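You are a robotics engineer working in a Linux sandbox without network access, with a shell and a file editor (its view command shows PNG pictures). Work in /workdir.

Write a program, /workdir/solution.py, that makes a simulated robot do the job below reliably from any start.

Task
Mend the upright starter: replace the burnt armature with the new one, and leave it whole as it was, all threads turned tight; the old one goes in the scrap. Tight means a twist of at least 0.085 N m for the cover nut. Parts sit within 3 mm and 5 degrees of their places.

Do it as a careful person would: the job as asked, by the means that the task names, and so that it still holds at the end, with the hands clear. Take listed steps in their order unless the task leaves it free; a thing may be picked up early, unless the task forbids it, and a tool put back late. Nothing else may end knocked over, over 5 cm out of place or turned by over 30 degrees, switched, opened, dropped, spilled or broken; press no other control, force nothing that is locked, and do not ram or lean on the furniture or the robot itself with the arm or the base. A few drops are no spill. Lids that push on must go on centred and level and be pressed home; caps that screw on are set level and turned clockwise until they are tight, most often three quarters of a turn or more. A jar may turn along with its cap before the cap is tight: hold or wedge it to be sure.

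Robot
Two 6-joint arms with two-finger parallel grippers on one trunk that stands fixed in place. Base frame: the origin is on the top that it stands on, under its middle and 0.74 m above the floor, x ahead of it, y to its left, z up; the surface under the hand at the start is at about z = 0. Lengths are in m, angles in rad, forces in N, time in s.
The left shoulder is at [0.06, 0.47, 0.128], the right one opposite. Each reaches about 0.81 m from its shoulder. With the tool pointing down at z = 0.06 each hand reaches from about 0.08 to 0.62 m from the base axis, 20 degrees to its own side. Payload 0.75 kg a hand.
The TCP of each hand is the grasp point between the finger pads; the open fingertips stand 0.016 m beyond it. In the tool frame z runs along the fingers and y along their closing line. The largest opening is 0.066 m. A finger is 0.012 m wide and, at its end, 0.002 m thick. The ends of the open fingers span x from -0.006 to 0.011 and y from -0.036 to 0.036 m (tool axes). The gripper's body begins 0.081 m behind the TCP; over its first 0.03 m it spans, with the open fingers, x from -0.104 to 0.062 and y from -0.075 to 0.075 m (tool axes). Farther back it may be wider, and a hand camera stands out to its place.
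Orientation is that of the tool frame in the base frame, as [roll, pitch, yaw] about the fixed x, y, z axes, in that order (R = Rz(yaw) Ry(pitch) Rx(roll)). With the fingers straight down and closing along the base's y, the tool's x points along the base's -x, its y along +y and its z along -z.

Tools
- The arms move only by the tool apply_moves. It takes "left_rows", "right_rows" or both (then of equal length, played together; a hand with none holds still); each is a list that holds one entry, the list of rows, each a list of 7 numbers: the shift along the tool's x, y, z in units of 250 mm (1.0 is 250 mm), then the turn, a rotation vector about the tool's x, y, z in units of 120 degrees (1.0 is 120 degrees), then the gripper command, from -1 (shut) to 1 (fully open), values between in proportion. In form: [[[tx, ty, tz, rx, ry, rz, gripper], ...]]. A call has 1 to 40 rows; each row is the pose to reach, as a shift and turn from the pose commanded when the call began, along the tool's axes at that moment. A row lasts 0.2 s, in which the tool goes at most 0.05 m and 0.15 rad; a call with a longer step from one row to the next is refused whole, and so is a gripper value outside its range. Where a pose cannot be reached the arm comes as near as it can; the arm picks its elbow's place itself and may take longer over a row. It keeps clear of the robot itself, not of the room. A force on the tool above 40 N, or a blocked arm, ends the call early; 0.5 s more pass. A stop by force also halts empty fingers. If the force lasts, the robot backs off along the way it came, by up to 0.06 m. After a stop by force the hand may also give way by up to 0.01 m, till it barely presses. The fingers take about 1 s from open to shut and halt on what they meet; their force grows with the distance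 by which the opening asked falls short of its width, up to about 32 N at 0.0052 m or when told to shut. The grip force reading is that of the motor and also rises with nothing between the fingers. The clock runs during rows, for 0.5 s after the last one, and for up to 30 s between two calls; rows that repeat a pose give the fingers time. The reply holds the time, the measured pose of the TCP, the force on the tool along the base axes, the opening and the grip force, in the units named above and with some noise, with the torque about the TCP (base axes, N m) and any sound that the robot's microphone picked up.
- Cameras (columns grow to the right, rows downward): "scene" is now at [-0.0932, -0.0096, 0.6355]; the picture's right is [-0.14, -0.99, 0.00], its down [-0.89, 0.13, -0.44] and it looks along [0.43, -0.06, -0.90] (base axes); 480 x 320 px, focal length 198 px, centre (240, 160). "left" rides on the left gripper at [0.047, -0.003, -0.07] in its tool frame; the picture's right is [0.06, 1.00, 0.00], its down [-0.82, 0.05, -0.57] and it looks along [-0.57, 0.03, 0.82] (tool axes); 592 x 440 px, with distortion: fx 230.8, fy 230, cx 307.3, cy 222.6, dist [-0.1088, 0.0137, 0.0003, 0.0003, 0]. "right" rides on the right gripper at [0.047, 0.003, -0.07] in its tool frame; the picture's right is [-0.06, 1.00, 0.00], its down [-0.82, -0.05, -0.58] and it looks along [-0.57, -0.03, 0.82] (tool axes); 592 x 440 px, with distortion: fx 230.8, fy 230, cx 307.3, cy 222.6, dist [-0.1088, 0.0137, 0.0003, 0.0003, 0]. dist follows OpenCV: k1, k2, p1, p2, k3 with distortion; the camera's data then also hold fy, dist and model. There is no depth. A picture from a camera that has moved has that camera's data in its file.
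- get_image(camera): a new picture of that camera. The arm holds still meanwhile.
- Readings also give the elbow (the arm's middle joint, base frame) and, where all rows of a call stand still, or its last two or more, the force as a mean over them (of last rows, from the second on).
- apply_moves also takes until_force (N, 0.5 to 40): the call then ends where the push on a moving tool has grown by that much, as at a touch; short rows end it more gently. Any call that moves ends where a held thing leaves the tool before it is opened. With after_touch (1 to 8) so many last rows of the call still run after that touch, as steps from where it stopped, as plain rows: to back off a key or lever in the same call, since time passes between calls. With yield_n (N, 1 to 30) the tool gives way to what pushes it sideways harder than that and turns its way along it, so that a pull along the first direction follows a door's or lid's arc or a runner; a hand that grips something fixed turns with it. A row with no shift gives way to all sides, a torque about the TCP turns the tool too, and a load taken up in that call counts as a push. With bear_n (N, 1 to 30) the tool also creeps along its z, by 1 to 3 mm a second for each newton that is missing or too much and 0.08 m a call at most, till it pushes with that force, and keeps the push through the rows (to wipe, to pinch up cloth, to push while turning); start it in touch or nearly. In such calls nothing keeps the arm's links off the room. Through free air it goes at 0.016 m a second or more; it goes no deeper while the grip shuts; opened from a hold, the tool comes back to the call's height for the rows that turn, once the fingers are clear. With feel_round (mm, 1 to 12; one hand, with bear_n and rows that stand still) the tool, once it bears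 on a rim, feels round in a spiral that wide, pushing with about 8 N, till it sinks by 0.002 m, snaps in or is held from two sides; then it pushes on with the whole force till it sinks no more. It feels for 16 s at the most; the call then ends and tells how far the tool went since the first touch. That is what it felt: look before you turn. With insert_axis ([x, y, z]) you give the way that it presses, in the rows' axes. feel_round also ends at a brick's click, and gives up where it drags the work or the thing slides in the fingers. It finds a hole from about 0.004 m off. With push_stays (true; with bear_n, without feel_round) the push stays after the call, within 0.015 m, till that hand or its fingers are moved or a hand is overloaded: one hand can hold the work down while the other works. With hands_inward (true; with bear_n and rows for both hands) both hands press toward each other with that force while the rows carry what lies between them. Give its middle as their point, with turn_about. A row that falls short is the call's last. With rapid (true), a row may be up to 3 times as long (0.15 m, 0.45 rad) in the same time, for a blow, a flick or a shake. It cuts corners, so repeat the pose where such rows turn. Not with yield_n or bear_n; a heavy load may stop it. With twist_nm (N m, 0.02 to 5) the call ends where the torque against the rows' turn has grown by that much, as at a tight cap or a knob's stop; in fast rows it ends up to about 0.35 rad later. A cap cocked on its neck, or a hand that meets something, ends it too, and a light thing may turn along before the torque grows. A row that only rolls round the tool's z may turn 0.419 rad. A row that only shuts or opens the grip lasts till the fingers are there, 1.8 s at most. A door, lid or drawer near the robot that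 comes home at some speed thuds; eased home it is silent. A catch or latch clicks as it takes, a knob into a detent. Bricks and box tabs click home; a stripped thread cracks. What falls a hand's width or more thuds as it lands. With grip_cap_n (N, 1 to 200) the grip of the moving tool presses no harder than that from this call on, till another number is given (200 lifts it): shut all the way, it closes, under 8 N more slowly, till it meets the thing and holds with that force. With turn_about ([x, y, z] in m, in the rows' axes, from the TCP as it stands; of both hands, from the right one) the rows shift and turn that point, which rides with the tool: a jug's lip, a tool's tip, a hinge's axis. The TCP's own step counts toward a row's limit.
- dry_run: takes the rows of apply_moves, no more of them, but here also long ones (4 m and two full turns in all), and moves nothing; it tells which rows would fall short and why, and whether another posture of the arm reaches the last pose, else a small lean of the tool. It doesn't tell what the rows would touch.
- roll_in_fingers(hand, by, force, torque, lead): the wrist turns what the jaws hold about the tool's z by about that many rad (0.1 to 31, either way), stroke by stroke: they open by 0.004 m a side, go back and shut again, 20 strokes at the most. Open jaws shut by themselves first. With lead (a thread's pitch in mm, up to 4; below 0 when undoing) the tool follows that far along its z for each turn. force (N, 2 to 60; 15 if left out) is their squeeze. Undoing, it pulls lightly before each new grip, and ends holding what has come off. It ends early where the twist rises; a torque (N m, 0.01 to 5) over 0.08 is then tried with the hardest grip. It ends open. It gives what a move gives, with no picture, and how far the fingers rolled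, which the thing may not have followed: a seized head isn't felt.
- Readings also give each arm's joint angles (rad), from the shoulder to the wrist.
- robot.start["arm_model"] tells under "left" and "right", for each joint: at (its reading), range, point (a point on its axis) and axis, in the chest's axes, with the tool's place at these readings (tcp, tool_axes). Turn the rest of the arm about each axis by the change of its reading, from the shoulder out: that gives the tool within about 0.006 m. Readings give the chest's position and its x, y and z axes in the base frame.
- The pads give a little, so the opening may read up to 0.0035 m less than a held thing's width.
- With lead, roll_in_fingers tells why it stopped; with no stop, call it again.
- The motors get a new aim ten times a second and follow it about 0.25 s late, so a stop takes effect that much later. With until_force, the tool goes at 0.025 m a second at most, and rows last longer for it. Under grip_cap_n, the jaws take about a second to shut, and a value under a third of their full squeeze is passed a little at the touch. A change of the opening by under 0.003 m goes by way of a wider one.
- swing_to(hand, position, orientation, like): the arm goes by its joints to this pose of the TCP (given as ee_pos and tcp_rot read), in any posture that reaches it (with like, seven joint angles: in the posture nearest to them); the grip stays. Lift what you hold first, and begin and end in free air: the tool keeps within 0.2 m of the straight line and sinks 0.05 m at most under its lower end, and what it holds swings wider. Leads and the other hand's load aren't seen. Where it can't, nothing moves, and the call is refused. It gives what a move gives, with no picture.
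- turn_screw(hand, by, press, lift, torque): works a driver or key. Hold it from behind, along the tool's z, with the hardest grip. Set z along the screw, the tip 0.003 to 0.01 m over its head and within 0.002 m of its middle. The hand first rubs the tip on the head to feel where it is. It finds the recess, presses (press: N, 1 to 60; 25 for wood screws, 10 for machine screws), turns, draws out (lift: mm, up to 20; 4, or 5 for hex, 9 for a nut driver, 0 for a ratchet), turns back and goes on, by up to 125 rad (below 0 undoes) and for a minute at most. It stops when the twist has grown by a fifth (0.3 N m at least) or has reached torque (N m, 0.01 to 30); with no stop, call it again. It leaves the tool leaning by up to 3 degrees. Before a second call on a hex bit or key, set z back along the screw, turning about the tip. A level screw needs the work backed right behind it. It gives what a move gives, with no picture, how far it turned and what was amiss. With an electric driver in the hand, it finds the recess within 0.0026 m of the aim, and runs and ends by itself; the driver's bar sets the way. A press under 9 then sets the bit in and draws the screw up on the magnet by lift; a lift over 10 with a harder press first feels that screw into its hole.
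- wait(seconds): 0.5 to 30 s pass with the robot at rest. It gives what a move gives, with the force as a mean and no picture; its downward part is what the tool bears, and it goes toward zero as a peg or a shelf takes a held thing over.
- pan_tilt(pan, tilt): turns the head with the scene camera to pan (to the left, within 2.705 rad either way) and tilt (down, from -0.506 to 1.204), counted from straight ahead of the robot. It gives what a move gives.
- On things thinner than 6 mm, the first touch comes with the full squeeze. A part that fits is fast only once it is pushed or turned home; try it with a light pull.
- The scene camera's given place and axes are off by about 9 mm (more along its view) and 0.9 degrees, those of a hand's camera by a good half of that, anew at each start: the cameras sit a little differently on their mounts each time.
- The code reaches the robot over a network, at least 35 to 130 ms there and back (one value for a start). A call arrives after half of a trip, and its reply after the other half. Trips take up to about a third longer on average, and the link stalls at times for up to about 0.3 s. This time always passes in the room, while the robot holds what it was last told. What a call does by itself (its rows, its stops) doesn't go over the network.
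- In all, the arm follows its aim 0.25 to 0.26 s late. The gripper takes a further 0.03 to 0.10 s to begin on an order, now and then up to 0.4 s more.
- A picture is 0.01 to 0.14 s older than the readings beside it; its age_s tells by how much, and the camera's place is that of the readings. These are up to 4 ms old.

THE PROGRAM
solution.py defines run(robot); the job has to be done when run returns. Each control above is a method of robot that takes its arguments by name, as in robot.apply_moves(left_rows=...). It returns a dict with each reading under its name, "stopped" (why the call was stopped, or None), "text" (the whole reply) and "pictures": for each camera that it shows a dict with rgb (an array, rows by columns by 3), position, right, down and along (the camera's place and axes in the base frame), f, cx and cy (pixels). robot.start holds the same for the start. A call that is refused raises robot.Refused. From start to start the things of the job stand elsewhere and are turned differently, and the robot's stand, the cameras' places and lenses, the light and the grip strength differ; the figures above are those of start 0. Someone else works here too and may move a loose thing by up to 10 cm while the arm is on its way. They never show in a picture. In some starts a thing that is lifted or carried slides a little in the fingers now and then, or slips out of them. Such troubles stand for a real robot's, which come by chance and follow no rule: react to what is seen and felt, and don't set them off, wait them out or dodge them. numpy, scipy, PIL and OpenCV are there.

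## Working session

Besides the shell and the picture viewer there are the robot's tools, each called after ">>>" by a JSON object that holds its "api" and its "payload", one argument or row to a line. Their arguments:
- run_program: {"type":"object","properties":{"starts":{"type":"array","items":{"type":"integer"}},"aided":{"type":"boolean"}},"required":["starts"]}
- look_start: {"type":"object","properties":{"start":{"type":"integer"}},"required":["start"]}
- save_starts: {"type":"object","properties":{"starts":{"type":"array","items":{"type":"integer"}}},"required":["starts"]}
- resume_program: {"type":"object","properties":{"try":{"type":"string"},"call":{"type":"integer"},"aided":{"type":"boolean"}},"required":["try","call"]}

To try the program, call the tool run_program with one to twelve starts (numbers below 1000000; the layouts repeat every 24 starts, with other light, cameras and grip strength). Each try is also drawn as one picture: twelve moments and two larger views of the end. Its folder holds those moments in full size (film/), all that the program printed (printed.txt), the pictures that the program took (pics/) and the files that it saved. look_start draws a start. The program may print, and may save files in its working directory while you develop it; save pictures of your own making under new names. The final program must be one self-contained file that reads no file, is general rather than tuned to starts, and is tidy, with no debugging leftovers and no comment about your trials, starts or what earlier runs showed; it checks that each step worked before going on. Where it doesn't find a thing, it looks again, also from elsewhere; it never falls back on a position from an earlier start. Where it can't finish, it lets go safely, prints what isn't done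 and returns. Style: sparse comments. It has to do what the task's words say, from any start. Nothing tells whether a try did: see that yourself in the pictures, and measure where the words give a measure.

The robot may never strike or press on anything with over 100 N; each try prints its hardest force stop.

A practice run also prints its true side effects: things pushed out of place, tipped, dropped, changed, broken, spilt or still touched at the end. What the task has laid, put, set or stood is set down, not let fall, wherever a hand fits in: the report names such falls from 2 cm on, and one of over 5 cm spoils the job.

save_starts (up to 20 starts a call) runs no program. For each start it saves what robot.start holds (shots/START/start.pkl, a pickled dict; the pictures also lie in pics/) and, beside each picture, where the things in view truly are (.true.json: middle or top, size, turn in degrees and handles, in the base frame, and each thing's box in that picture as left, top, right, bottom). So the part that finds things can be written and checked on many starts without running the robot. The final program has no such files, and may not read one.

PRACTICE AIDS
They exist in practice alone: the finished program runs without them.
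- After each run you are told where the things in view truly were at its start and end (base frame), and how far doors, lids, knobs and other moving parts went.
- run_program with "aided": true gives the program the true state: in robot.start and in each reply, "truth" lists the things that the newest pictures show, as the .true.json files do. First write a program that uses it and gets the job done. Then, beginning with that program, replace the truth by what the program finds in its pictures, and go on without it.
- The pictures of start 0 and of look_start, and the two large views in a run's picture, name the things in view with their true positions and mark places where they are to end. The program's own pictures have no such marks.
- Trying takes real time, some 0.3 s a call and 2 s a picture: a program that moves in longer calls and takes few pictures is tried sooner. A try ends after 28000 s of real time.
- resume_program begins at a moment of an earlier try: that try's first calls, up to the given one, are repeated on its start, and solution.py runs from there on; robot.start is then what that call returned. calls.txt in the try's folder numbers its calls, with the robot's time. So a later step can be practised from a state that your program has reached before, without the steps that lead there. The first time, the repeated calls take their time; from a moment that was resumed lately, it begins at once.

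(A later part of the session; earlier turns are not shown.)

```bash
cd /workdir/src; cat a_base.py b_shape.py
```

```text
"""Replace the burnt armature of the upright starter.

Poses are 4x4 matrices in the base frame; shapes are drawn in millimetres.
"""
from contextlib import suppress
from copy import copy
from itertools import islice, product

import cv2
import numpy as np
from scipy.linalg import block_diag
from scipy.spatial.transform import Rotation

MM = 0.001
DEG = np.pi / 180
X, Y, Z = np.eye(3)
DOWN = np.diag([-1.0, 1.0, -1.0])


class Trouble(Exception):
    """A step did not work."""


# ---------------------------------------------------------------- geometry

def rot(v):
    return cv2.Rodrigues(np.array(v, float))[0]


def rotvec(R):
    return Rotation.from_matrix(R).as_rotvec()


def pose(t=(0, 0, 0), R=np.eye(3)):
    T = np.eye(4)
    T[:3, :3], T[:3, 3] = R, t
    return T


def inv(T):
    return pose(-T[:3, :3].T @ T[:3, 3], T[:3, :3].T)


def apply(T, points):
    return np.asarray(points) @ T[:3, :3].T + T[:3, 3]


def nudge(T, d):
    """T shifted by d[:3] and turned about its origin by d[3:], in the outer frame."""
    return pose(T[:3, 3] + d[:3], rot(d[3:]) @ T[:3, :3])


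def gap(A, B):
    """The nudge that takes A to B."""
    return np.r_[B[:3, 3] - A[:3, 3], rotvec(B[:3, :3] @ A[:3, :3].T)]


def raised(T, height):
    return pose(height * Z) @ T


def spin(angle):
    return pose(R=rot(angle * Z))


def heading(v):
    return np.arctan2(v[1], v[0])


def wrap(angle, period=2 * np.pi):
    return (angle + period / 2) % period - period / 2


def norm(v):
    return np.linalg.norm(v, axis=-1)


def first(items):
    return items[0]


def root(covariance):
    values, vectors = np.linalg.eigh(covariance)
    return vectors * np.sqrt(np.maximum(values, 1e-14))


def spread(shift, turn):
    """Covariance of a nudge from its standard deviations."""
    return np.diag(np.r_[np.ones(3) * shift, np.ones(3) * turn] ** 2)


def turned(covariance, R):
    B = block_diag(R, R)
    return B @ covariance @ B.T


def pivoted(covariance, lever):
    """Covariance of a nudge about a point, as seen at another that lies lever from it."""
    B = np.eye(6)
    B[:3, 3:] = np.cross(np.eye(3), lever).T
    return B @ covariance @ B.T


def flat(T):
    """The nearest pose that stands level on the table."""
    return pose(T[:3, 3] * [1, 1, 0]) @ spin(heading(T[:3, 0]))


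# ---------------------------------------------------------------- shapes

class Shape:
    """Convex solids that hide things, edges to be matched and patches of colour."""

    def __init__(self, *parts):
        self.solids, self.edges, self.sides, self.patches = [], [], [], []
        for shape, T in parts:
            R, t = T[:3, :3], T[:3, 3]
            self.solids += [(N @ R.T, d + N @ R.T @ t) for N, d in shape.solids]
            self.edges += [(apply(T, P), D @ R.T) for P, D in shape.edges]
            self.sides += [(apply(T, P), R @ axis, r) for P, axis, r in shape.sides]
            self.patches += [(apply(T, P), colour, w) for P, colour, w in shape.patches]

    def ring(self, r, z, x=0, y=0):
        n = int(12 + 1.8 * r)
        a = (np.arange(n) + 0.5) * 2 * np.pi / n
        radial = np.c_[np.cos(a), np.sin(a), 0 * a]
        self.edges.append(((r * radial + [x, y, z]) * MM, np.cross(Z, radial)))

    def line(self, a, b, pitch=6):
        a, b = np.array(a, float), np.array(b, float)
        n = max(2, int(norm(b - a) / pitch))
        t = np.arange(1, n + 1)[:, None] / (n + 1)
        self.edges.append(((a + t * (b - a)) * MM, np.tile((b - a) / norm(b - a), (n, 1))))

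    def cylinder(self, r, z0, z1, x=0, y=0, r1=None, edges="bts", pitch=4):
        """edges: which of the bottom rim, top rim and sides show."""
        r1 = r if r1 is None else r1
        a = np.arange(20) * np.pi / 10
        N = np.c_[np.cos(a), np.sin(a), np.full(20, (r - r1) / (z1 - z0))]
        d = np.r_[N @ [x, y, z0] + 0.985 * r - 0.15, z1 - 0.2, -z0 - 0.2]
        self.solids.append((np.vstack([N, Z, -Z]), d * MM))
        if "b" in edges:
            self.ring(r, z0, x, y)
        if "t" in edges:
            self.ring(r1, z1, x, y)
        if "s" in edges:
            self.flanks(r, z0, z1, x, y, pitch)

    def flanks(self, r, z0, z1, x=0, y=0, pitch=4):
        z = np.linspace(z0, z1, max(2, int((z1 - z0) / pitch)) + 2)[1:-1]
        self.sides.append((np.c_[0 * z + x, 0 * z + y, z] * MM, Z, r * MM))

    def prism(self, corners, z0, z1, edges="bts", pitch=6):
        corners = np.array(corners, float)
        following = np.roll(corners, -1, 0)
        N = np.cross(np.c_[following - corners, np.zeros(len(corners))], Z)
        N /= norm(N)[:, None]
        d = np.r_[(N[:, :2] * corners).sum(1), z1, -z0] - 0.2
        self.solids.append((np.vstack([N, Z, -Z]), d * MM))
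        for a, b in zip(corners, following):
            for key, ends in (("b", ([*a, z0], [*b, z0])), ("t", ([*a, z1], [*b, z1])),
                              ("s", ([*a, z0], [*a, z1]))):
                if key in edges:
                    self.line(*ends, pitch)

    def box(self, xs, ys, z0, z1, **options):
        (x0, x1), (y0, y1) = sorted(xs), sorted(ys)
        self.prism([(x0, y0), (x1, y0), (x1, y1), (x0, y1)], z0, z1, **options)

    def patch(self, colour, points, weight=1.0):
        self.patches.append((np.array(points, float).reshape(-1, 3) * MM, colour, weight))

    def points(self):
        return np.vstack([part[0] for part in self.edges + self.sides])

    def size(self):
        return norm(self.points()).max()

    def outline(self, eye):
        """Points on all edges, with their directions, for an eye at this place."""
        edges = list(self.edges)
        for P, axis, r in self.sides:
            out = eye - P[0]
            out = out - axis * (out @ axis)
            cos = min(r / norm(out), 1)
            out /= norm(out)
            for sign in (-1, 1):
                radial = cos * out + sign * np.sqrt(1 - cos * cos) * np.cross(axis, out)
                edges.append((P + r * radial, np.tile(axis, (len(P), 1))))
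        return np.vstack([e[0] for e in edges]), np.vstack([e[1] for e in edges])

    def hides(self, eye, points):
        hidden = np.zeros(len(points), bool)
        rays = points - eye
        for N, d in self.solids:
            rate = rays @ N.T
            t = (d - N @ eye) / np.where(abs(rate) < 1e-12, 1e-12, rate)
            hidden |= np.where(rate < 0, t, 0).max(1) < np.where(rate >= 0, t, 1).min(1).clip(max=1)
        return hidden


def lattice(xs, ys, zs):
    return np.stack(np.meshgrid(xs, ys, zs), -1).reshape(-1, 3)


def circle(r, z, n=12, x=0):
    a = np.arange(n) * 2 * np.pi / n
    return np.c_[x + r * np.cos(a), r * np.sin(a), np.full(n, z)]


STUD_X, STUD_TOP = 35, 157
PLATE_Z, COVER_Z, NUT_Z, ARMATURE_Z = 114, 117, 145, 28


def housing_shape():
    s = Shape()
    s.box((-75, 75), (-58, 58), 0, 10.5, edges="bt")
    s.cylinder(26, 35, 57.5, edges="bs")
    s.cylinder(26, 57.5, PLATE_Z)
    for k in (-1, 1):
        s.cylinder(2.4, 56, STUD_TOP, x=k * STUD_X, edges="s", pitch=5)
        s.box((-9.7, 9.7), (k * 20, k * 50), 34, 44)
        s.box((-11.3, 11.3), (k * 29, k * 52), 10.5, 34)
        s.box((k * 20, k * 41.6), (-6.4, 6.4), 46, 56)
    grid = lattice(np.arange(-98, 99, 7), np.arange(-80.5, 81, 7), 10.6)
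    inside = (abs(grid[:, 0]) < 75) & (abs(grid[:, 1]) < 58)
    s.patch("blue", grid[inside], 0.3)
    s.patch("blue", grid[~inside], -0.3)
    return s


def plate_shape():
    s = Shape()
    s.cylinder(26, 0, 3, edges="bt")
    for r, z in ((12.5, 3), (14, 0), (19, -4), (22, -4)):
        s.ring(r, z)
    for k in (-1, 1):
        s.box((-5, 5), (k * 13, k * 21.4), 3, 12, edges="t", pitch=2.5)
        s.cylinder(6.8, 0, 3, x=k * STUD_X, edges="bt")
        s.box((k * 24, k * 31), (-4.9, 4.9), 0, 3, edges="t")
    s.patch("maroon", lattice([-18, 18], [-11, 0, 11], 1.5), 1)
    s.patch("maroon", lattice([-28, 28, -35, 35], 0, 1.5), 0.7)
    s.patch("maroon", lattice([-26, 0, 26], [-33, 33], 1.5), -1)
    return s


def cover_shape():
    s = Shape()
    s.ring(22.8, 0)
    s.cylinder(26, 0, 26)
    s.cylinder(26, 26, 28, r1=24, edges="t")
    s.cylinder(9, 28, 32.5)
    s.cylinder(9, 32.5, 34, r1=7.5, edges="t")
    for k in (-1, 1):
        s.cylinder(7, 20, 28, x=k * STUD_X)
        s.box((k * 24, k * 31), (-5.5, 5.5), 20, 28, edges="bt")
    s.patch("grey", np.vstack([circle(18, 20, 10), circle(12, 0, 6)]), 0.6)
    s.patch("grey", lattice([-29, 29, -38, 38], 0, 24), 0.6)
    s.patch("grey", lattice([-30, 0, 30], [-38, 38], 20), -0.6)
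    return s


def nut_shape():
    s = Shape()
    s.cylinder(7, 0, 1.3, edges="b")
    s.cylinder(5.8, 1.3, 14, edges="ts", pitch=2.5)
    s.ring(2.7, 14)
    s.ring(2.7, 0)
    s.patch("brass", np.vstack([circle(4.2, 13, 8), circle(3.5, 5, 4)]), 1.5)
    s.patch("brass", lattice([-11, 11], [-11, 11], [-4, 18]), -1)
    return s


def armature_shape(new):
    s = Shape()
    s.cylinder(4.8, 0.3, 12.4, pitch=3)
    s.cylinder(4.6, 12.4, 34, edges="s")
    s.cylinder(12, 34, 43, r1=17, edges="")
    s.cylinder(17.6, 43, 75.6, edges="bt")
    s.flanks(18.3, 43, 75.6, pitch=2.5)
    s.cylinder(16.8, 75.6, 81, r1=16, edges="")
    s.cylinder(16, 81, 84.2, r1=12, edges="")
    s.cylinder(10.9, 84.7, 100.5, pitch=2.5)
    s.cylinder(10.9, 100.5, 102, r1=9.4, edges="t")
    s.cylinder(4, 102, 112.7, pitch=2)
    s.patch("grey", lattice(0, 0, [5, 11, 17, 23, 29, 108]), 0.7)
    s.patch("grey", lattice(0, [-19, 19], [5, 15, 25]), -0.5)
    s.patch("grey", lattice(0, [-30, 30], [45, 60, 75]), -0.5)
    if new:
        s.patch("grey", lattice([0, -7], [-7, 7], [50, 60, 70]), 0.5)
        s.patch("copper", lattice([0, -5], [-5, 5], [81, 87, 93, 99]), 0.8)
        s.patch("copper", lattice(-5, [-8, 0, 8], 39), 0.4)
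    else:
        s.patch("dark", lattice([0, -7], [-9, 9], [42, 52, 62, 72]), 0.5)
        s.patch("dark", lattice(0, [-4, 4], [82, 90, 98]), 0.5)
    return s


def block_shape():
    s = Shape()
    s.box((-62, 62), (-22, 22), 4, 40, edges="t", pitch=4)
    s.box((-62, 62), (-36, 36), 0, 4, edges="t", pitch=4)
    for k in (-1, 1):
        s.ring(5.5, 40, k * 32)
    s.patch("pale", lattice([-55, -45, -18, -6, 6, 18, 45, 55], [-15, 0, 15], 40), 1)
    s.patch("pale", lattice(np.arange(-54, 55, 12), [-60, 60], 20), -0.5)
    s.patch("pale", lattice([-78, 78], [-15, 0, 15], 20), -0.5)
    return s


def tray_shape():
    s = Shape()
    s.box((-80, 80), (-55, 55), 0, 4, edges="")
    for k in (-1, 1):
        s.box((-80, 80), (k * 51, k * 55), 0, 35, edges="")
        s.box((k * 76, k * 80), (-55, 55), 0, 35, edges="")
        s.line((-72, k * 55, 35), (72, k * 55, 35), 4)
        s.line((k * 80, -47, 35), (k * 80, 47, 35), 4)
    grid = lattice(np.arange(-104, 105, 16), np.arange(-77, 78, 14), 30)
    inside = (abs(grid[:, 0]) < 80) & (abs(grid[:, 1]) < 55)
    s.patch("red", grid[inside], 0.5)
    s.patch("red", grid[~inside], -0.5)
    return s


def leaflet_shape():
    """Its foot is the y axis, and it leans back toward x."""
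    s = Shape()
    face, back = np.array([-265, 0, 134]) / 297, np.array([265, 0, 59]) / 271.5
    s.solids.append((np.array([face, back, Y, -Y, -Z, Z]), np.array([0, 188.4, 210, 210, 0, 265]) * MM))
    corners = np.array([(1, -210, 2), (1, 210, 2), (135, 210, 267), (135, -210, 267)]) + face
    for a, b in zip(corners, np.roll(corners, -1, 0)):
        s.line(a, b, 12)
    y, up = lattice(np.arange(-234, 235, 26), np.arange(-39, 200, 26), 0)[:, :2].T
    grid, inside = np.c_[up.clip(0) * 0.45 + up.clip(max=0), y, up.clip(0) * 0.89], (abs(y) < 210) & (up > 0)
    s.patch("white", grid[inside], 0.4)
    s.patch("table", grid[~inside & (up < 80)], 0.6)
    return s


def finger_shape(opening):
    s = Shape()
    for k in (-1, 1):
        def at(x, y, z):
            return x, k * (y + opening / 2 / MM), z
        s.line(at(-3.4, 0.45, 11), at(-22.8, 5.9, -42), 3.5)
        s.line(at(7, 0, 16.65), at(-1.5, -0.15, 16.35), 1.5)
        s.line(at(9.4, 1.4, 13.8), at(14.4, 11.8, -10.6), 2.5)
    return s


HOUSING, PLATE, COVER, NUT = housing_shape(), plate_shape(), cover_shape(), nut_shape()
NEW, BURNT = armature_shape(new=True), armature_shape(new=False)
BLOCK, TRAY, LEAFLET = block_shape(), tray_shape(), leaflet_shape()


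def tipped(angle, x, z):
    return pose(np.array([x, 0, z]) * MM, rot(angle * DEG * Y))


UPRIGHT, LYING = np.eye(4), tipped(90, -57, 18.3)
PLATE_RESTS = [tipped(0, 0, 4), tipped(180, 0, 12)]
COVER_RESTS = [UPRIGHT, tipped(180, 0, 34), *(tipped(90, -17, 26) @ spin(roll * DEG) for roll in (90, 58, 122))]
NUT_RESTS = [UPRIGHT, tipped(98, -7, 7), tipped(180, 0, 14)]
# Let go of like this, a nut falls upright, or else on its side.
NUT_LEANS = [tipped(16, 0, 2), tipped(120, -6, 12)]
```

```bash
cd /workdir/src; cat c_view.py d_arm.py
```

```text
# ---------------------------------------------------------------- pictures

class Picture:
    def __init__(self, data):
        self.rgb = np.ascontiguousarray(data["rgb"])
        self.size = np.array(self.rgb.shape[1::-1])
        self.f = np.array([data["f"], data.get("fy", data["f"])])
        self.centre = np.array([data["cx"], data["cy"]])
        self.dist = np.array(data.get("dist", np.zeros(5)), float)
        u, _, v = np.linalg.svd(np.array([data["right"], data["down"], data["along"]]).T)
        self.camera = pose(data["position"], u @ v)
        r, g, b = self.rgb.astype(np.float32).transpose(2, 0, 1)
        self.tones = cv2.GaussianBlur(np.dstack([0.3 * r + 0.59 * g + 0.11 * b, b - r, g - (r + b) / 2]), (0, 0), 0.6)
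        self.blocked = np.zeros(self.rgb.shape[:2], np.uint8)
        self.blockers = Shape()
        self.maps = {}

    def project(self, P):
        depth = np.maximum(P[..., 2], 1e-3)
        x, y = (P[..., 0] / depth).clip(-2.5, 2.5), (P[..., 1] / depth).clip(-2.5, 2.5)
        k1, k2, p1, p2, k3 = self.dist
        r = x * x + y * y
        d = 1 + r * (k1 + r * (k2 + r * k3))
        return np.stack([x * d + 2 * p1 * x * y + p2 * (r + 2 * x * x),
                         y * d + p1 * (r + 2 * y * y) + 2 * p2 * x * y], -1) * self.f + self.centre

    def block_fingers(self, mount, opening):
        hull = np.array([(-3, -0.6, 17.5), (10, -0.6, 17.5), (-3, 3, 17.5), (10, 3, 17.5), (-25, 5.5, -45),
                         (-25, 25, -45), (15.5, 13.5, -12), (21, 26, -45), (21, 5.5, -45)]) * MM
        for k in (-1, 1):
            ends = apply(inv(mount), (hull + opening / 2 * Y) * [1, k, 1])
            cv2.fillConvexPoly(self.blocked, cv2.convexHull(self.project(ends).astype(np.int32)), 1)
        self.blocked = cv2.dilate(self.blocked, np.ones((7, 7), np.uint8))

    def behind(self, shape, T):
        """The same picture without what this shape at T (base frame) hides."""
        other = copy(self)
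        other.blockers = Shape((self.blockers, np.eye(4)), (shape, inv(self.camera) @ T))
        return other

    def shows(self, P):
        uv = self.project(P)
        u, v = uv.clip(0, self.size - 1).round().astype(int).T
        inside = ((uv > 4) & (uv < self.size - 5)).all(1) & (P[:, 2] > 0.02)
        return inside & (self.blocked[v, u] == 0) & ~self.blockers.hides(np.zeros(3), P)

    def contour(self, shape, T):
        """Visible edge points of a shape at T (camera frame), their pixels and normals."""
        eye = inv(T)[:3, 3]
        P, D = shape.outline(eye)
        Q = apply(T, P)
        uv = self.project(Q)
        along = self.project(apply(T, P + 1e-4 * D)) - uv
        length = norm(along)
        ok = self.shows(Q) & (length * Q[:, 2] > 0.25e-4 * self.f[0])
        ok[ok] = ~shape.hides(eye, P[ok])
        return Q[ok], uv[ok], along[ok, ::-1] * [1, -1] / length[ok, None]

    def slopes(self, P, origin, normals):
        """Pixels along the normals per unit of nudge about origin."""
        uv = self.project(P)
        g = np.stack([((self.project(P + 1e-5 * e) - uv) * normals).sum(1) for e in (X, Y, Z)], 1) / 1e-5
        return np.c_[g, np.cross(P - origin, g)]

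    def ridges(self, uv, normals, reach):
        """Offsets and strengths of the edges that cross each normal."""
        s = np.arange(-reach - 1, reach + 1.01, 0.5)
        profile = 0
        for k in (-1, 0, 1):
            at = (uv + k * normals[:, ::-1] * [-1, 1])[:, None] + s[:, None] * normals[:, None]
            profile = profile + cv2.remap(self.tones, at.astype(np.float32), None, cv2.INTER_CUBIC,
                                          borderMode=cv2.BORDER_REPLICATE) / 3
        m = norm(profile[:, 2:] - profile[:, :-2])
        a, b, c = m[:, :-2], m[:, 1:-1], m[:, 2:]
        peak = (b >= c) & (b > a)
        offset = s[2:-2] + 0.25 * (a - c) / np.minimum(a - 2 * b + c, -1e-6) * peak
        return offset, peak * ((b - 2.5) / 10).clip(0, 2) ** 0.7

    def colour(self, name):
        """How far each pixel is of this colour, from -1 to 1. The table sets the white balance."""
        if "tint" not in self.maps:
            r, g, b = np.log(cv2.GaussianBlur(self.rgb, (0, 0), 0.8).astype(np.float32) + 8).transpose(2, 0, 1)
            tint = np.dstack([r - g, g - b, g])
            wood = (abs(r - b - 0.6) < 0.3) & (abs(r - g - 0.72 * (g - b)) < 0.15) & (g > 4)
            table = np.median(tint[wood], axis=0) if wood.mean() > 0.03 else np.float32([0.23, 0.33, 4.7])
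            self.maps["tint"] = tint - table
        if name not in self.maps:
            u, v, light = self.maps["tint"].transpose(2, 0, 1)
            least = np.minimum
            value = {"blue": lambda: -0.75 - u - v,
                     "grey": lambda: 0.37 - abs(u + v + 0.47),
                     "white": lambda: least(-0.25 - u - v, light - 0.1),
                     "pale": lambda: least(0.25 - abs(u + v), light - 0.2),
                     "dark": lambda: least(0.37 - abs(u + v + 0.47), -0.15 - light),
                     "red": lambda: u - v - 0.55,
                     "maroon": lambda: least(u - v - 0.22, 0.8 - u + v),
                     "copper": lambda: least(u + v - 0.12, 0.35 - abs(u - v - 0.08)),
                     "brass": lambda: least(v - 0.27, 0.32 - u),
                     "table": lambda: least(0.17 - np.hypot(u, v), 0.55 - abs(light + 0.2))}[name]()
            self.maps[name] = (5 * value).clip(-1, 1) * (1 - self.blocked)
        return self.maps[name]

    def plain(self):
        """Where there is nothing but table."""
        slope = np.hypot(*(norm(cv2.Sobel(self.tones, cv2.CV_32F, *d, scale=1 / 8)) for d in ((1, 0), (0, 1))))
        return np.float32((self.colour("table") > -0.4) & (slope < 0.065 * (self.tones[..., 0] + 10)))

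    def sample(self, image, P):
        uv = self.project(P).astype(np.float32)
        rows = uv.reshape(-1, *uv.shape[-2:])
        return np.vstack([cv2.remap(image, rows[i:i + 30000], None, cv2.INTER_LINEAR)
                          for i in range(0, len(rows), 30000)]).reshape(uv.shape[:-1])

    def colours(self, shape, T):
        """The patches of a shape at T that show: points, colour map and weight."""
        eye, found = inv(T)[:3, 3], []
        for P, colour, weight in shape.patches:
            nearer = P + 0.02 * (eye - P) / norm(eye - P)[:, None]
            P = apply(T, P[~shape.hides(eye, nearer)])
            P = P[~self.blockers.hides(np.zeros(3), P)]
            if len(P):
                found.append((P, self.colour(colour), weight))
        return found

    def likeness(self, shape, T):
        """How well the colours fit, from -1 to 1."""
        terms = [(self.sample(image, P[self.shows(P)]), w) for P, image, w in self.colours(shape, T) if self.shows(P).any()]
        return sum(w * v.sum() for v, w in terms) / max(sum(abs(w) * len(v) for v, w in terms), 1)

    def edge_maps(self):
        """Edge strength for eight directions of the normal."""
        if "edges" not in self.maps:
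            gx, gy = (cv2.Sobel(self.tones, cv2.CV_32F, *d, scale=1 / 8) for d in ((1, 0), (0, 1)))
            m = np.stack([norm(gx * np.cos(a) + gy * np.sin(a)) for a in np.arange(8, dtype=np.float32) * np.pi / 8])
            whole = np.sqrt(m[0] ** 2 + m[4] ** 2) + 1e-3
            self.maps["edges"] = ((m / whole) ** 6 - 0.25) * whole / (whole + 6) * (1 - self.blocked)
        return self.maps["edges"]


def seek(picture, shape, T, covariance, tries=300):
    """Coarse search for a shape near T (camera frame), by edges and colours."""
    L = root(covariance)
    rng = np.random.default_rng(0)
    mean, scatter = np.zeros(6), np.eye(6)
    for _ in range(14):
        here = nudge(T, L @ mean)
        P, _, normals = picture.contour(shape, here)
        if len(P) < 6:
            break
        reach = np.sqrt(np.mean(norm(picture.slopes(P, here[:3, 3], normals) @ L @ root(scatter)) ** 2))
        bins = np.round(heading(normals.T) * 8 / np.pi).astype(int) % 8
        terms = [(P[bins == k], picture.edge_maps()[k], 2.0) for k in set(bins)]
        terms += picture.colours(shape, here)
        ys = mean + rng.standard_normal((tries, 6)) @ root(scatter).T
        ds = ys @ L.T
        Rs = Rotation.from_rotvec(ds[:, 3:]).as_matrix()
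        score = -0.5 * (ys ** 2).sum(1)
        for Q, image, weight in terms:
            if len(Q):
                local = apply(inv(here), Q) @ T[:3, :3].T
                soft = cv2.GaussianBlur(image, (0, 0), float(np.clip(0.3 * reach, 0.6, 6)))
                moved = local @ Rs.transpose(0, 2, 1) + (T[:3, 3] + ds[:, :3])[:, None]
                score += weight * picture.sample(soft, moved).sum(1)
        best = ys[np.argsort(-score)[:tries // 10]]
        mean, scatter = best.mean(0), 1.3 * np.cov(best.T) + 0.15 * scatter
        if reach < 1:
            break
    return nudge(T, L @ mean)


def refine(picture, shape, T, covariance, start=None, widths=(2.5, 1.8, 1.2, 0.8, 0.6)):
    """Fit a shape's edges. Gives pose, covariance and how well they match, from 0 to 1."""
    L = root(covariance)
    y = np.zeros(6) if start is None else np.linalg.solve(L, gap(T, start))
    H, share = np.eye(6), 0.0
    for width in widths:
        here = nudge(T, L @ y)
        P, uv, normals = picture.contour(shape, here)
        if len(P) < 6:
            return T, covariance, 0.0
        J = picture.slopes(P, here[:3, 3], normals) @ L
        offset, strength = picture.ridges(uv, normals, np.ceil(2.5 * width + 1))
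        y0 = y
        for _ in range(4):
            miss = offset - (J @ (y - y0))[:, None]
            p = strength * np.exp(-0.5 * (miss / width) ** 2)
            total = p.sum(1) + 0.25
            weight = p.sum(1) / total / max(width, 0.9) ** 2
            H = np.eye(6) + J.T @ (weight[:, None] * J)
            y = y + np.linalg.solve(H, J.T @ ((p * miss).sum(1) / total / max(width, 0.9) ** 2) - y)
        share = np.mean((strength.clip(0, 1) * np.exp(-0.5 * (miss / 0.6) ** 2)).max(1))
    return nudge(T, L @ y), L @ np.linalg.inv(H) @ L.T, share


def match(picture, shape, T, covariance, wide=True):
    """Fit a shape near T, all in the base frame. Gives its pose and how well the edges match."""
    view = inv(picture.camera)
    T, covariance = view @ T, turned(covariance, view[:3, :3])
    found, _, share = refine(picture, shape, T, covariance, seek(picture, shape, T, covariance) if wide else None)
    return picture.camera @ found, share


def hunt(picture, shape, rests, places, slack, yaws=np.arange(24) * 15 * DEG, tries=4):
    """Search places on the table for a shape in any of its rests. Gives a score and the pose."""
    view, guesses = inv(picture.camera), []
    for rest in rests:
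        for yaw in yaws:
            T, score = spin(yaw) @ rest, 0
            for P, colour, weight in shape.patches:
                every = len(P) // 40 + 1
                Q = apply(view, places)[:, None] + apply(T, P[::every]) @ view[:3, :3].T
                score = score + every * weight * picture.sample(picture.colour(colour), Q).sum(1)
            guesses += [(score[i], pose(places[i]) @ T) for i in np.argsort(-score)[:3]]
    guesses.sort(key=first, reverse=True)
    best = (-1, None)
    for _ in range(tries):
        if guesses:
            T = guesses[0][1]
            guesses = [g for g in guesses if norm(gap(T, g[1]) * [50, 50, 50, 2, 2, 2]) > 1]
            T, share = match(picture, shape, T, spread([0.006, 0.006, slack], [0.5 * DEG, 0.5 * DEG, 10 * DEG]))
            best = max(best, ((share + picture.likeness(shape, view @ T)) / 2, T), key=first)
    return best


# ---------------------------------------------------------------- arms

LOW = np.array([-3.054, -1.815, 0.45, -3.054, 0.2, -3.054]) + 0.04
HIGH = np.array([3.054, 1.221, 3.106, 3.054, 2.199, 3.054]) - 0.04
UPPER, FORE, HAND = np.array([0.05955, 0, 0.3]), 0.3, 0.19974
OPEN, EMPTY, TIP = 0.066, 0.0025, 0.016
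SAG = np.array([0, 0.0044, 0.0048, 0.02, 0.02, 0.02])
PARK = np.array([0.1, -0.3, 1.4, 0, 1.9, 0])
MOUNTS = {"left": pose((0.04725, -0.0028, -0.0701), rot(np.array([-28.10, -26.46, 83.65]) * DEG)),
          "right": pose((0.04725, 0.00285, -0.0701), rot(np.array([-26.87, -28.54, 90.21]) * DEG))}

# What the readings don't tell of an arm, as standard deviations: joint zeros, camera mount,
# shoulder's place, bending under its weight, and what is left at the present posture.
ERRORS = np.r_[[0.9 * DEG] * 3, [3 * DEG] * 3, [5.5 * MM] * 3, [0.6 * DEG] * 3, [3 * MM] * 3,
               0.0004, 0.005, [0.4 * MM] * 3, [0.1 * DEG] * 3]
ZEROS, MOUNT, SHOULDER, BENDING, LOCAL = slice(0, 6), slice(6, 12), slice(12, 15), slice(15, 17), slice(17, 23)


class Belief:
    """Kalman filter over the starter's place and the errors of both arms."""

    def __init__(self):
        self.x = np.zeros(3 + 2 * len(ERRORS))
        self.P = np.diag(np.r_[1, 1, 1, ERRORS, ERRORS] ** 2)

    def starter(self):
        return pose((self.x[0], self.x[1], 0), rot(self.x[2] * Z))

    def place_starter(self, T, shift, turn):
        self.x[:3] = T[0, 3], T[1, 3], heading(T[:3, 0])
        self.P[:3], self.P[:, :3] = 0, 0
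        self.P[:3, :3] = np.diag([shift, shift, turn]) ** 2

    def doubt_starter(self, shift, turn):
        self.P[:3, :3] += np.diag([shift, shift, turn]) ** 2

    def linearise(self, predict, states):
        T = predict()
        H = np.zeros((6, len(self.x)))
        for i in states:
            self.x[i] += 1e-5
            H[:, i] = gap(T, predict()) / 1e-5
            self.x[i] -= 1e-5
        return T, H

    def learn(self, H, prior, innovation, posterior):
        K = self.P @ H.T @ np.linalg.inv(prior)
        self.x += K @ innovation
        self.P -= K @ (prior - posterior) @ K.T


class Arm:
    def __init__(self, job, side):
        self.job, self.side = job, side
        self.sign = -1 if side == "left" else 1
        self.shoulder = np.array([0.06, -0.47 * self.sign, 0.128])
        self.states = 3 + np.arange(len(ERRORS)) + len(ERRORS) * (side == "right")
        self.q, self.load = None, 0.0
        self.read(job.robot.start)
        self.command = self.chain(self.q)[0]
        self.grip = OPEN
        self.held = self.style = self.hold = None
        # Each joint stops short of its command by bias +- band, after the way it came.
        self.friction = np.array([np.zeros(6), [7, 10, 9, 2.5, 2, 6]]).T * 1e-3
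        self.doubt = np.tile(np.diag([4e-3, 2e-3]) ** 2, (6, 1, 1))

    def chain(self, q):
        """Nominal tool pose, Jacobian and the torques of the arm's weight."""
        R, p, up = np.eye(3), self.shoulder, self.sign * Z
        axes, points = np.zeros((2, 6, 3))
        for j, (axis, link) in enumerate(((up, 0 * Z), (Y, UPPER), (Y, FORE * Z), (up, 0 * Z), (Y, 0 * Z), (up, HAND * Z))):
            axes[j], points[j] = R @ axis, p
            R = R @ rot(q[j] * axis)
            p = p + R @ link
        weight = np.zeros(6)
        for mass, at, n in ((0.8, 0.2 * points[1] + 0.8 * points[2], 2), (0.75, 0.45 * points[2] + 0.55 * points[3], 3),
                            (0.85, points[3] + R @ [-0.005, 0, 0.075], 5)):
            lever = at - points[:n]
            weight[:n] += 9.81 * mass * (axes[:n, 1] * lever[:, 0] - axes[:n, 0] * lever[:, 1])
        return pose(p, R), np.vstack([np.cross(axes, p - points).T, axes.T]), weight

    def nominal_joints(self, T):
        d = T[:3, 3] - HAND * T[:3, 2] - self.shoulder
        upper, slant = norm(UPPER), np.arctan2(UPPER[0], UPPER[2])
        bend = np.arccos(np.clip((d @ d - upper ** 2 - FORE ** 2) / (2 * upper * FORE), -1, 1))
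        q2 = np.arctan2(norm(d[:2]), d[2]) - np.arctan2(FORE * np.sin(bend), upper + FORE * np.cos(bend)) - slant
        W = (rot(heading(d) * Z) @ rot((q2 + bend + slant) * Y)).T @ T[:3, :3]
        return np.array([self.sign * heading(d), q2, bend + slant, self.sign * heading(W[:, 2]),
                         np.arccos(W[2, 2].clip(-1, 1)), self.sign * np.arctan2(W[2, 1], -W[2, 0])])

    def tool(self, q=None):
        """Where the tool truly is at these readings."""
        q = self.q if q is None else q
        e = self.job.belief.x[self.states]
        return nudge(pose(e[SHOULDER]) @ self.chain(q + self.unread(q))[0], e[LOCAL])

    def unread(self, q):
        e, (_, J, weight) = self.job.belief.x[self.states], self.chain(q)
        return e[ZEROS] + (e[BENDING] + [0.0004, 0.007]).repeat(3) * (weight - self.load * J[2])

    def mount(self):
        return nudge(MOUNTS[self.side], self.job.belief.x[self.states[MOUNT]])

    def joints(self, T):
        """The readings at which the tool is truly at T."""
        e = self.job.belief.x[self.states]
        q = self.nominal_joints(pose(-e[SHOULDER]) @ nudge(T, -e[LOCAL]))
        return wrap(q - self.unread(q))

    def reaches(self, *poses, margin=0.0):
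        qs = np.array([self.joints(T) for T in poses])
        return (qs > LOW + margin).all() and (qs < HIGH - margin).all() and (abs(np.diff(qs, axis=0)) < 2.5).all()

    def drawn_up(self, q, angle):
        """These readings with the shoulder drawn back, and the tool turned no more than need be."""
        T, U = self.chain(q)[0], self.chain(q - angle * np.eye(6)[1])[0]
        kept = self.nominal_joints(pose(apply(U, -HAND * Z) + HAND * T[:3, 2], T[:3, :3]))
        return (q + wrap(kept - q)).clip(np.minimum(q, LOW), np.maximum(q, HIGH))

    def read(self, reply):
        get = lambda key: np.array(reply[f"{self.side}_{key}"], float)
        q = np.delete(get("joint angles"), 2)
        T, J, _ = self.chain(q)
        told = pose(get("ee_pos"), Rotation.from_euler("xyz", get("tcp_rot")).as_matrix())
        w = np.array([3, 3, 3, 1, 1, 1])
        A = w[:, None] * J
        q += np.linalg.solve(A.T @ A + np.eye(6), A.T @ (w * gap(T, told)))
        if self.q is not None:
            belief, local = self.job.belief, self.states[LOCAL]
            keep = np.exp(-norm((q - self.q) * [1, 1, 1, 1, 1, 0.3]) / 0.6)
            belief.x[local] *= keep
            belief.P[local] *= keep
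            belief.P[:, local] *= keep
            belief.P[local, local] += (1 - keep ** 2) * ERRORS[LOCAL] ** 2
        self.q, self.opening, self.squeeze = q, float(get("opening")), float(get("finger_force"))
        self.twist = get("torque")[2]

    def bias(self, q):
        _, J, weight = self.chain(q)
        return self.friction[:, 0] - np.array([0, 0.003, 0, 0, 0, 0]) * (weight - 5.5) + self.load * SAG * J[2]

    def sync(self, q=None):
        """Give the arm an absolute command, which later rows count from."""
        q = self.q if q is None else q
        q = q + self.bias(q)
        self.command = self.chain(q)[0]
        self.job.call("swing_to", hand=self.side, position=self.command[:3, 3].tolist(),
                      orientation=Rotation.from_matrix(self.command[:3, :3]).as_euler("xyz").tolist(),
                      like=np.insert(q, 2, 0).tolist())

    def play(self, rows, **options):
        """Rows are nudges of the commanded pose along the tool's axes. Gives whether a twist ended them."""
        grip = 2 * self.grip / OPEN - 1
        rows = [[*(d[:3] / 0.25).tolist(), *(d[3:] / (120 * DEG)).tolist(), grip] for d in rows]
        stopped = self.job.call("apply_moves", **{f"{self.side}_rows": [rows]}, **options)["stopped"]
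        if stopped:
            self.sync()
            if "torque grew" not in stopped:
                raise Trouble(f"the {self.side} arm was {stopped.split(';')[0]}")
        return bool(stopped)

    def send(self, commands):
        """Play commanded joint angles, one to a row."""
        poses = []
        for q in commands:
            last, T = poses[-1] if poses else self.command, self.chain(q)[0]
            d = gap(last, T)
            n = int(max(norm(d[:3]) / 0.049, norm(d[3:]) / 0.147)) + 1
            poses += [nudge(last, d * (i + 1) / n) for i in range(n)]
        while poses:
            rows = []
            for T in poses[:40]:
                d = gap(np.eye(4), inv(self.command) @ T)
                if norm(d[3:]) > 2.05:
                    break
                rows.append(d)
            self.play(rows)
            self.command, poses = poses[len(rows) - 1], poses[len(rows):]

    def follow(self, path, free=True, relax=True):
        """Take the joints along a path, leading each by its friction."""
        start, at = self.q, self.q.copy()
        way, run = np.zeros(6), np.zeros(6)
        commands = []
        for q in path:
            moving = abs(q - at) > 0.0005
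            new = np.where(moving, np.sign(q - at), way)
            run = np.where(new == way, run, 0) + abs(q - at) * moving
            way, at = new, np.where(moving, q, at)
            commands.append(at + self.bias(at) + way * self.friction[:, 1])
        commands += [commands[-1]] * 2 + [at + self.bias(at)] * relax
        self.send(commands)
        self.job.note(self, start, at, way, run, commands[-2], free)
        if free:
            self.adapt(at - self.q, way, run, norm((at - start)[:5]))

    def adapt(self, short, way, run, distance):
        for j in np.flatnonzero(way):
            self.doubt[j] += np.diag([3e-3, 1e-3]) ** 2 * min(distance + 0.03, 1)
            h = np.array([1, way[j]])
            noise = 1e-3 + 2e-3 * min(run[j] / 0.2, 1)
            gain = self.doubt[j] @ h / (h @ self.doubt[j] @ h + noise ** 2)
            self.friction[j] += gain * np.clip(short[j], -0.008, 0.008)
            self.friction[j, 1] = self.friction[j, 1].clip(0.0005, 0.025)
            self.doubt[j] -= np.outer(gain, h @ self.doubt[j])

    def line(self, A, B, step):
        d = gap(A, B)
        n = int(max(norm(d[:3]) / step, norm(d[3:]) / min(0.12, 10 * step))) + 1
        poses = [nudge(A, d * (i + 1) / n) for i in range(n)]
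        if not self.reaches(A, *poses, margin=-0.03):
            raise Trouble(f"the {self.side} arm doesn't reach")
        return [self.joints(T) for T in poses]

    def glide(self, *poses, step=0.01, **options):
        """Move the tool along straight lines."""
        poses = [self.tool(), *poses]
        self.follow([q for A, B in zip(poses, poses[1:]) for q in self.line(A, B, step)], **options)

    def lower(self, depth, step=0.004, lag=0.0065, clear=0.0):
        """Go straight down until the tool stalls or trails by lag. Over a clear stretch, a stall is only friction."""
        top, slack = self.tool(), 0.0015
        for down in np.linspace(0, depth, int(depth / step) + 2)[1:]:
            before = self.tool()[2, 3]
            self.glide(raised(top, -down), step=step / 2.5, free=False, relax=False)
            behind = self.tool()[2, 3] - top[2, 3] + down
            self.job.trace(self, "lower", raised(top, -down))
            stalled = before - self.tool()[2, 3] < 0.001
            if behind - slack > (0.008 if down - behind < clear else 0.0022 if stalled else lag):
                break
            slack = max(min(slack, behind), -0.0015)

    def relax(self):
        self.send([self.q + self.bias(self.q)] * 2)

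    def arc(self, a, b):
        """Joint angles from a to b, easing in and out."""
        poses = [self.chain(a + (b - a) * t)[0] for t in np.linspace(0, 1, 9)]
        steps = np.array([gap(A, B) for A, B in zip(poses, poses[1:])])
        n = int(8 * max(norm(steps[:, :3]).max() / 0.04, norm(steps[:, 3:]).max() / 0.125)) + 1
        t = np.cumsum([0.3, 0.7] + [1] * (n - 1) + [0.6, 0.25, 0.1])
        return [a + (b - a) * k for k in t / t[-1]]

    def swing(self, *stops):
        stops = [self.q, *stops]
        self.follow([q for a, b in zip(stops, stops[1:]) if norm(b - a) > 1e-4 for q in self.arc(a, b)])

    def settle(self, T, point=(0, 0, TIP), within=0.3 * MM, height=1 * MM, twist=0.5 * DEG):
        """Bring the tool to T, and this point of it within a fine tolerance."""
        goal = apply(T, point)
        for _ in range(8):
            now = self.tool()
            miss, turn = goal - apply(now, point), gap(now, T)[3:]
            if abs(miss[2]) > height or norm(miss[:2]) > 2.5 * MM or norm(turn[:2]) > 1.2 * DEG or abs(turn[2]) > 3 * DEG:
                self.follow([self.joints(T)])
            elif norm(miss[:2]) > within or abs(turn[2]) > twist:
                J = self.chain(self.q)[1][:, 3:]
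                A = np.vstack([(J[:3] + np.cross(J[3:].T, now[:3, :3] @ point).T)[:2], J[5] * 0.05])
                step = np.linalg.solve(A.T @ A + 1e-5 * np.eye(3), A.T @ np.r_[miss[:2], turn[2] * 0.05])
                self.follow([self.q + np.r_[0, 0, 0, step]])
            else:
                return True
        return False

    def roll(self, angle, step=0.4, **options):
        """Turn the last joint alone, clockwise as the tool sees it."""
        calls = int(abs(angle) / step / 38) + 1
        angle /= calls
        n = int(abs(angle) / step) + 1
        for _ in range(calls):
            self.command = self.command @ spin(angle)
            if self.play([np.r_[np.zeros(5), angle * min(i + 1, n) / n] for i in range(n + 1)], **options):
                return True
        return False

    def rolled(self):
        return self.sign * self.q[5]

    def fingers(self, opening, force=200):
        self.grip = float(opening)
        self.play(np.zeros((2, 6)), grip_cap_n=force)

    def burden(self):
        """Points of the held part, in the tool frame."""
        return apply(self.hold, self.held.shape.points()[::2]) if self.held else np.zeros((0, 3))

    def look(self):
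        picture = self.job.picture(self.side)
        picture.camera = self.tool() @ self.mount()
        picture.block_fingers(self.mount(), self.opening)
        return picture
```

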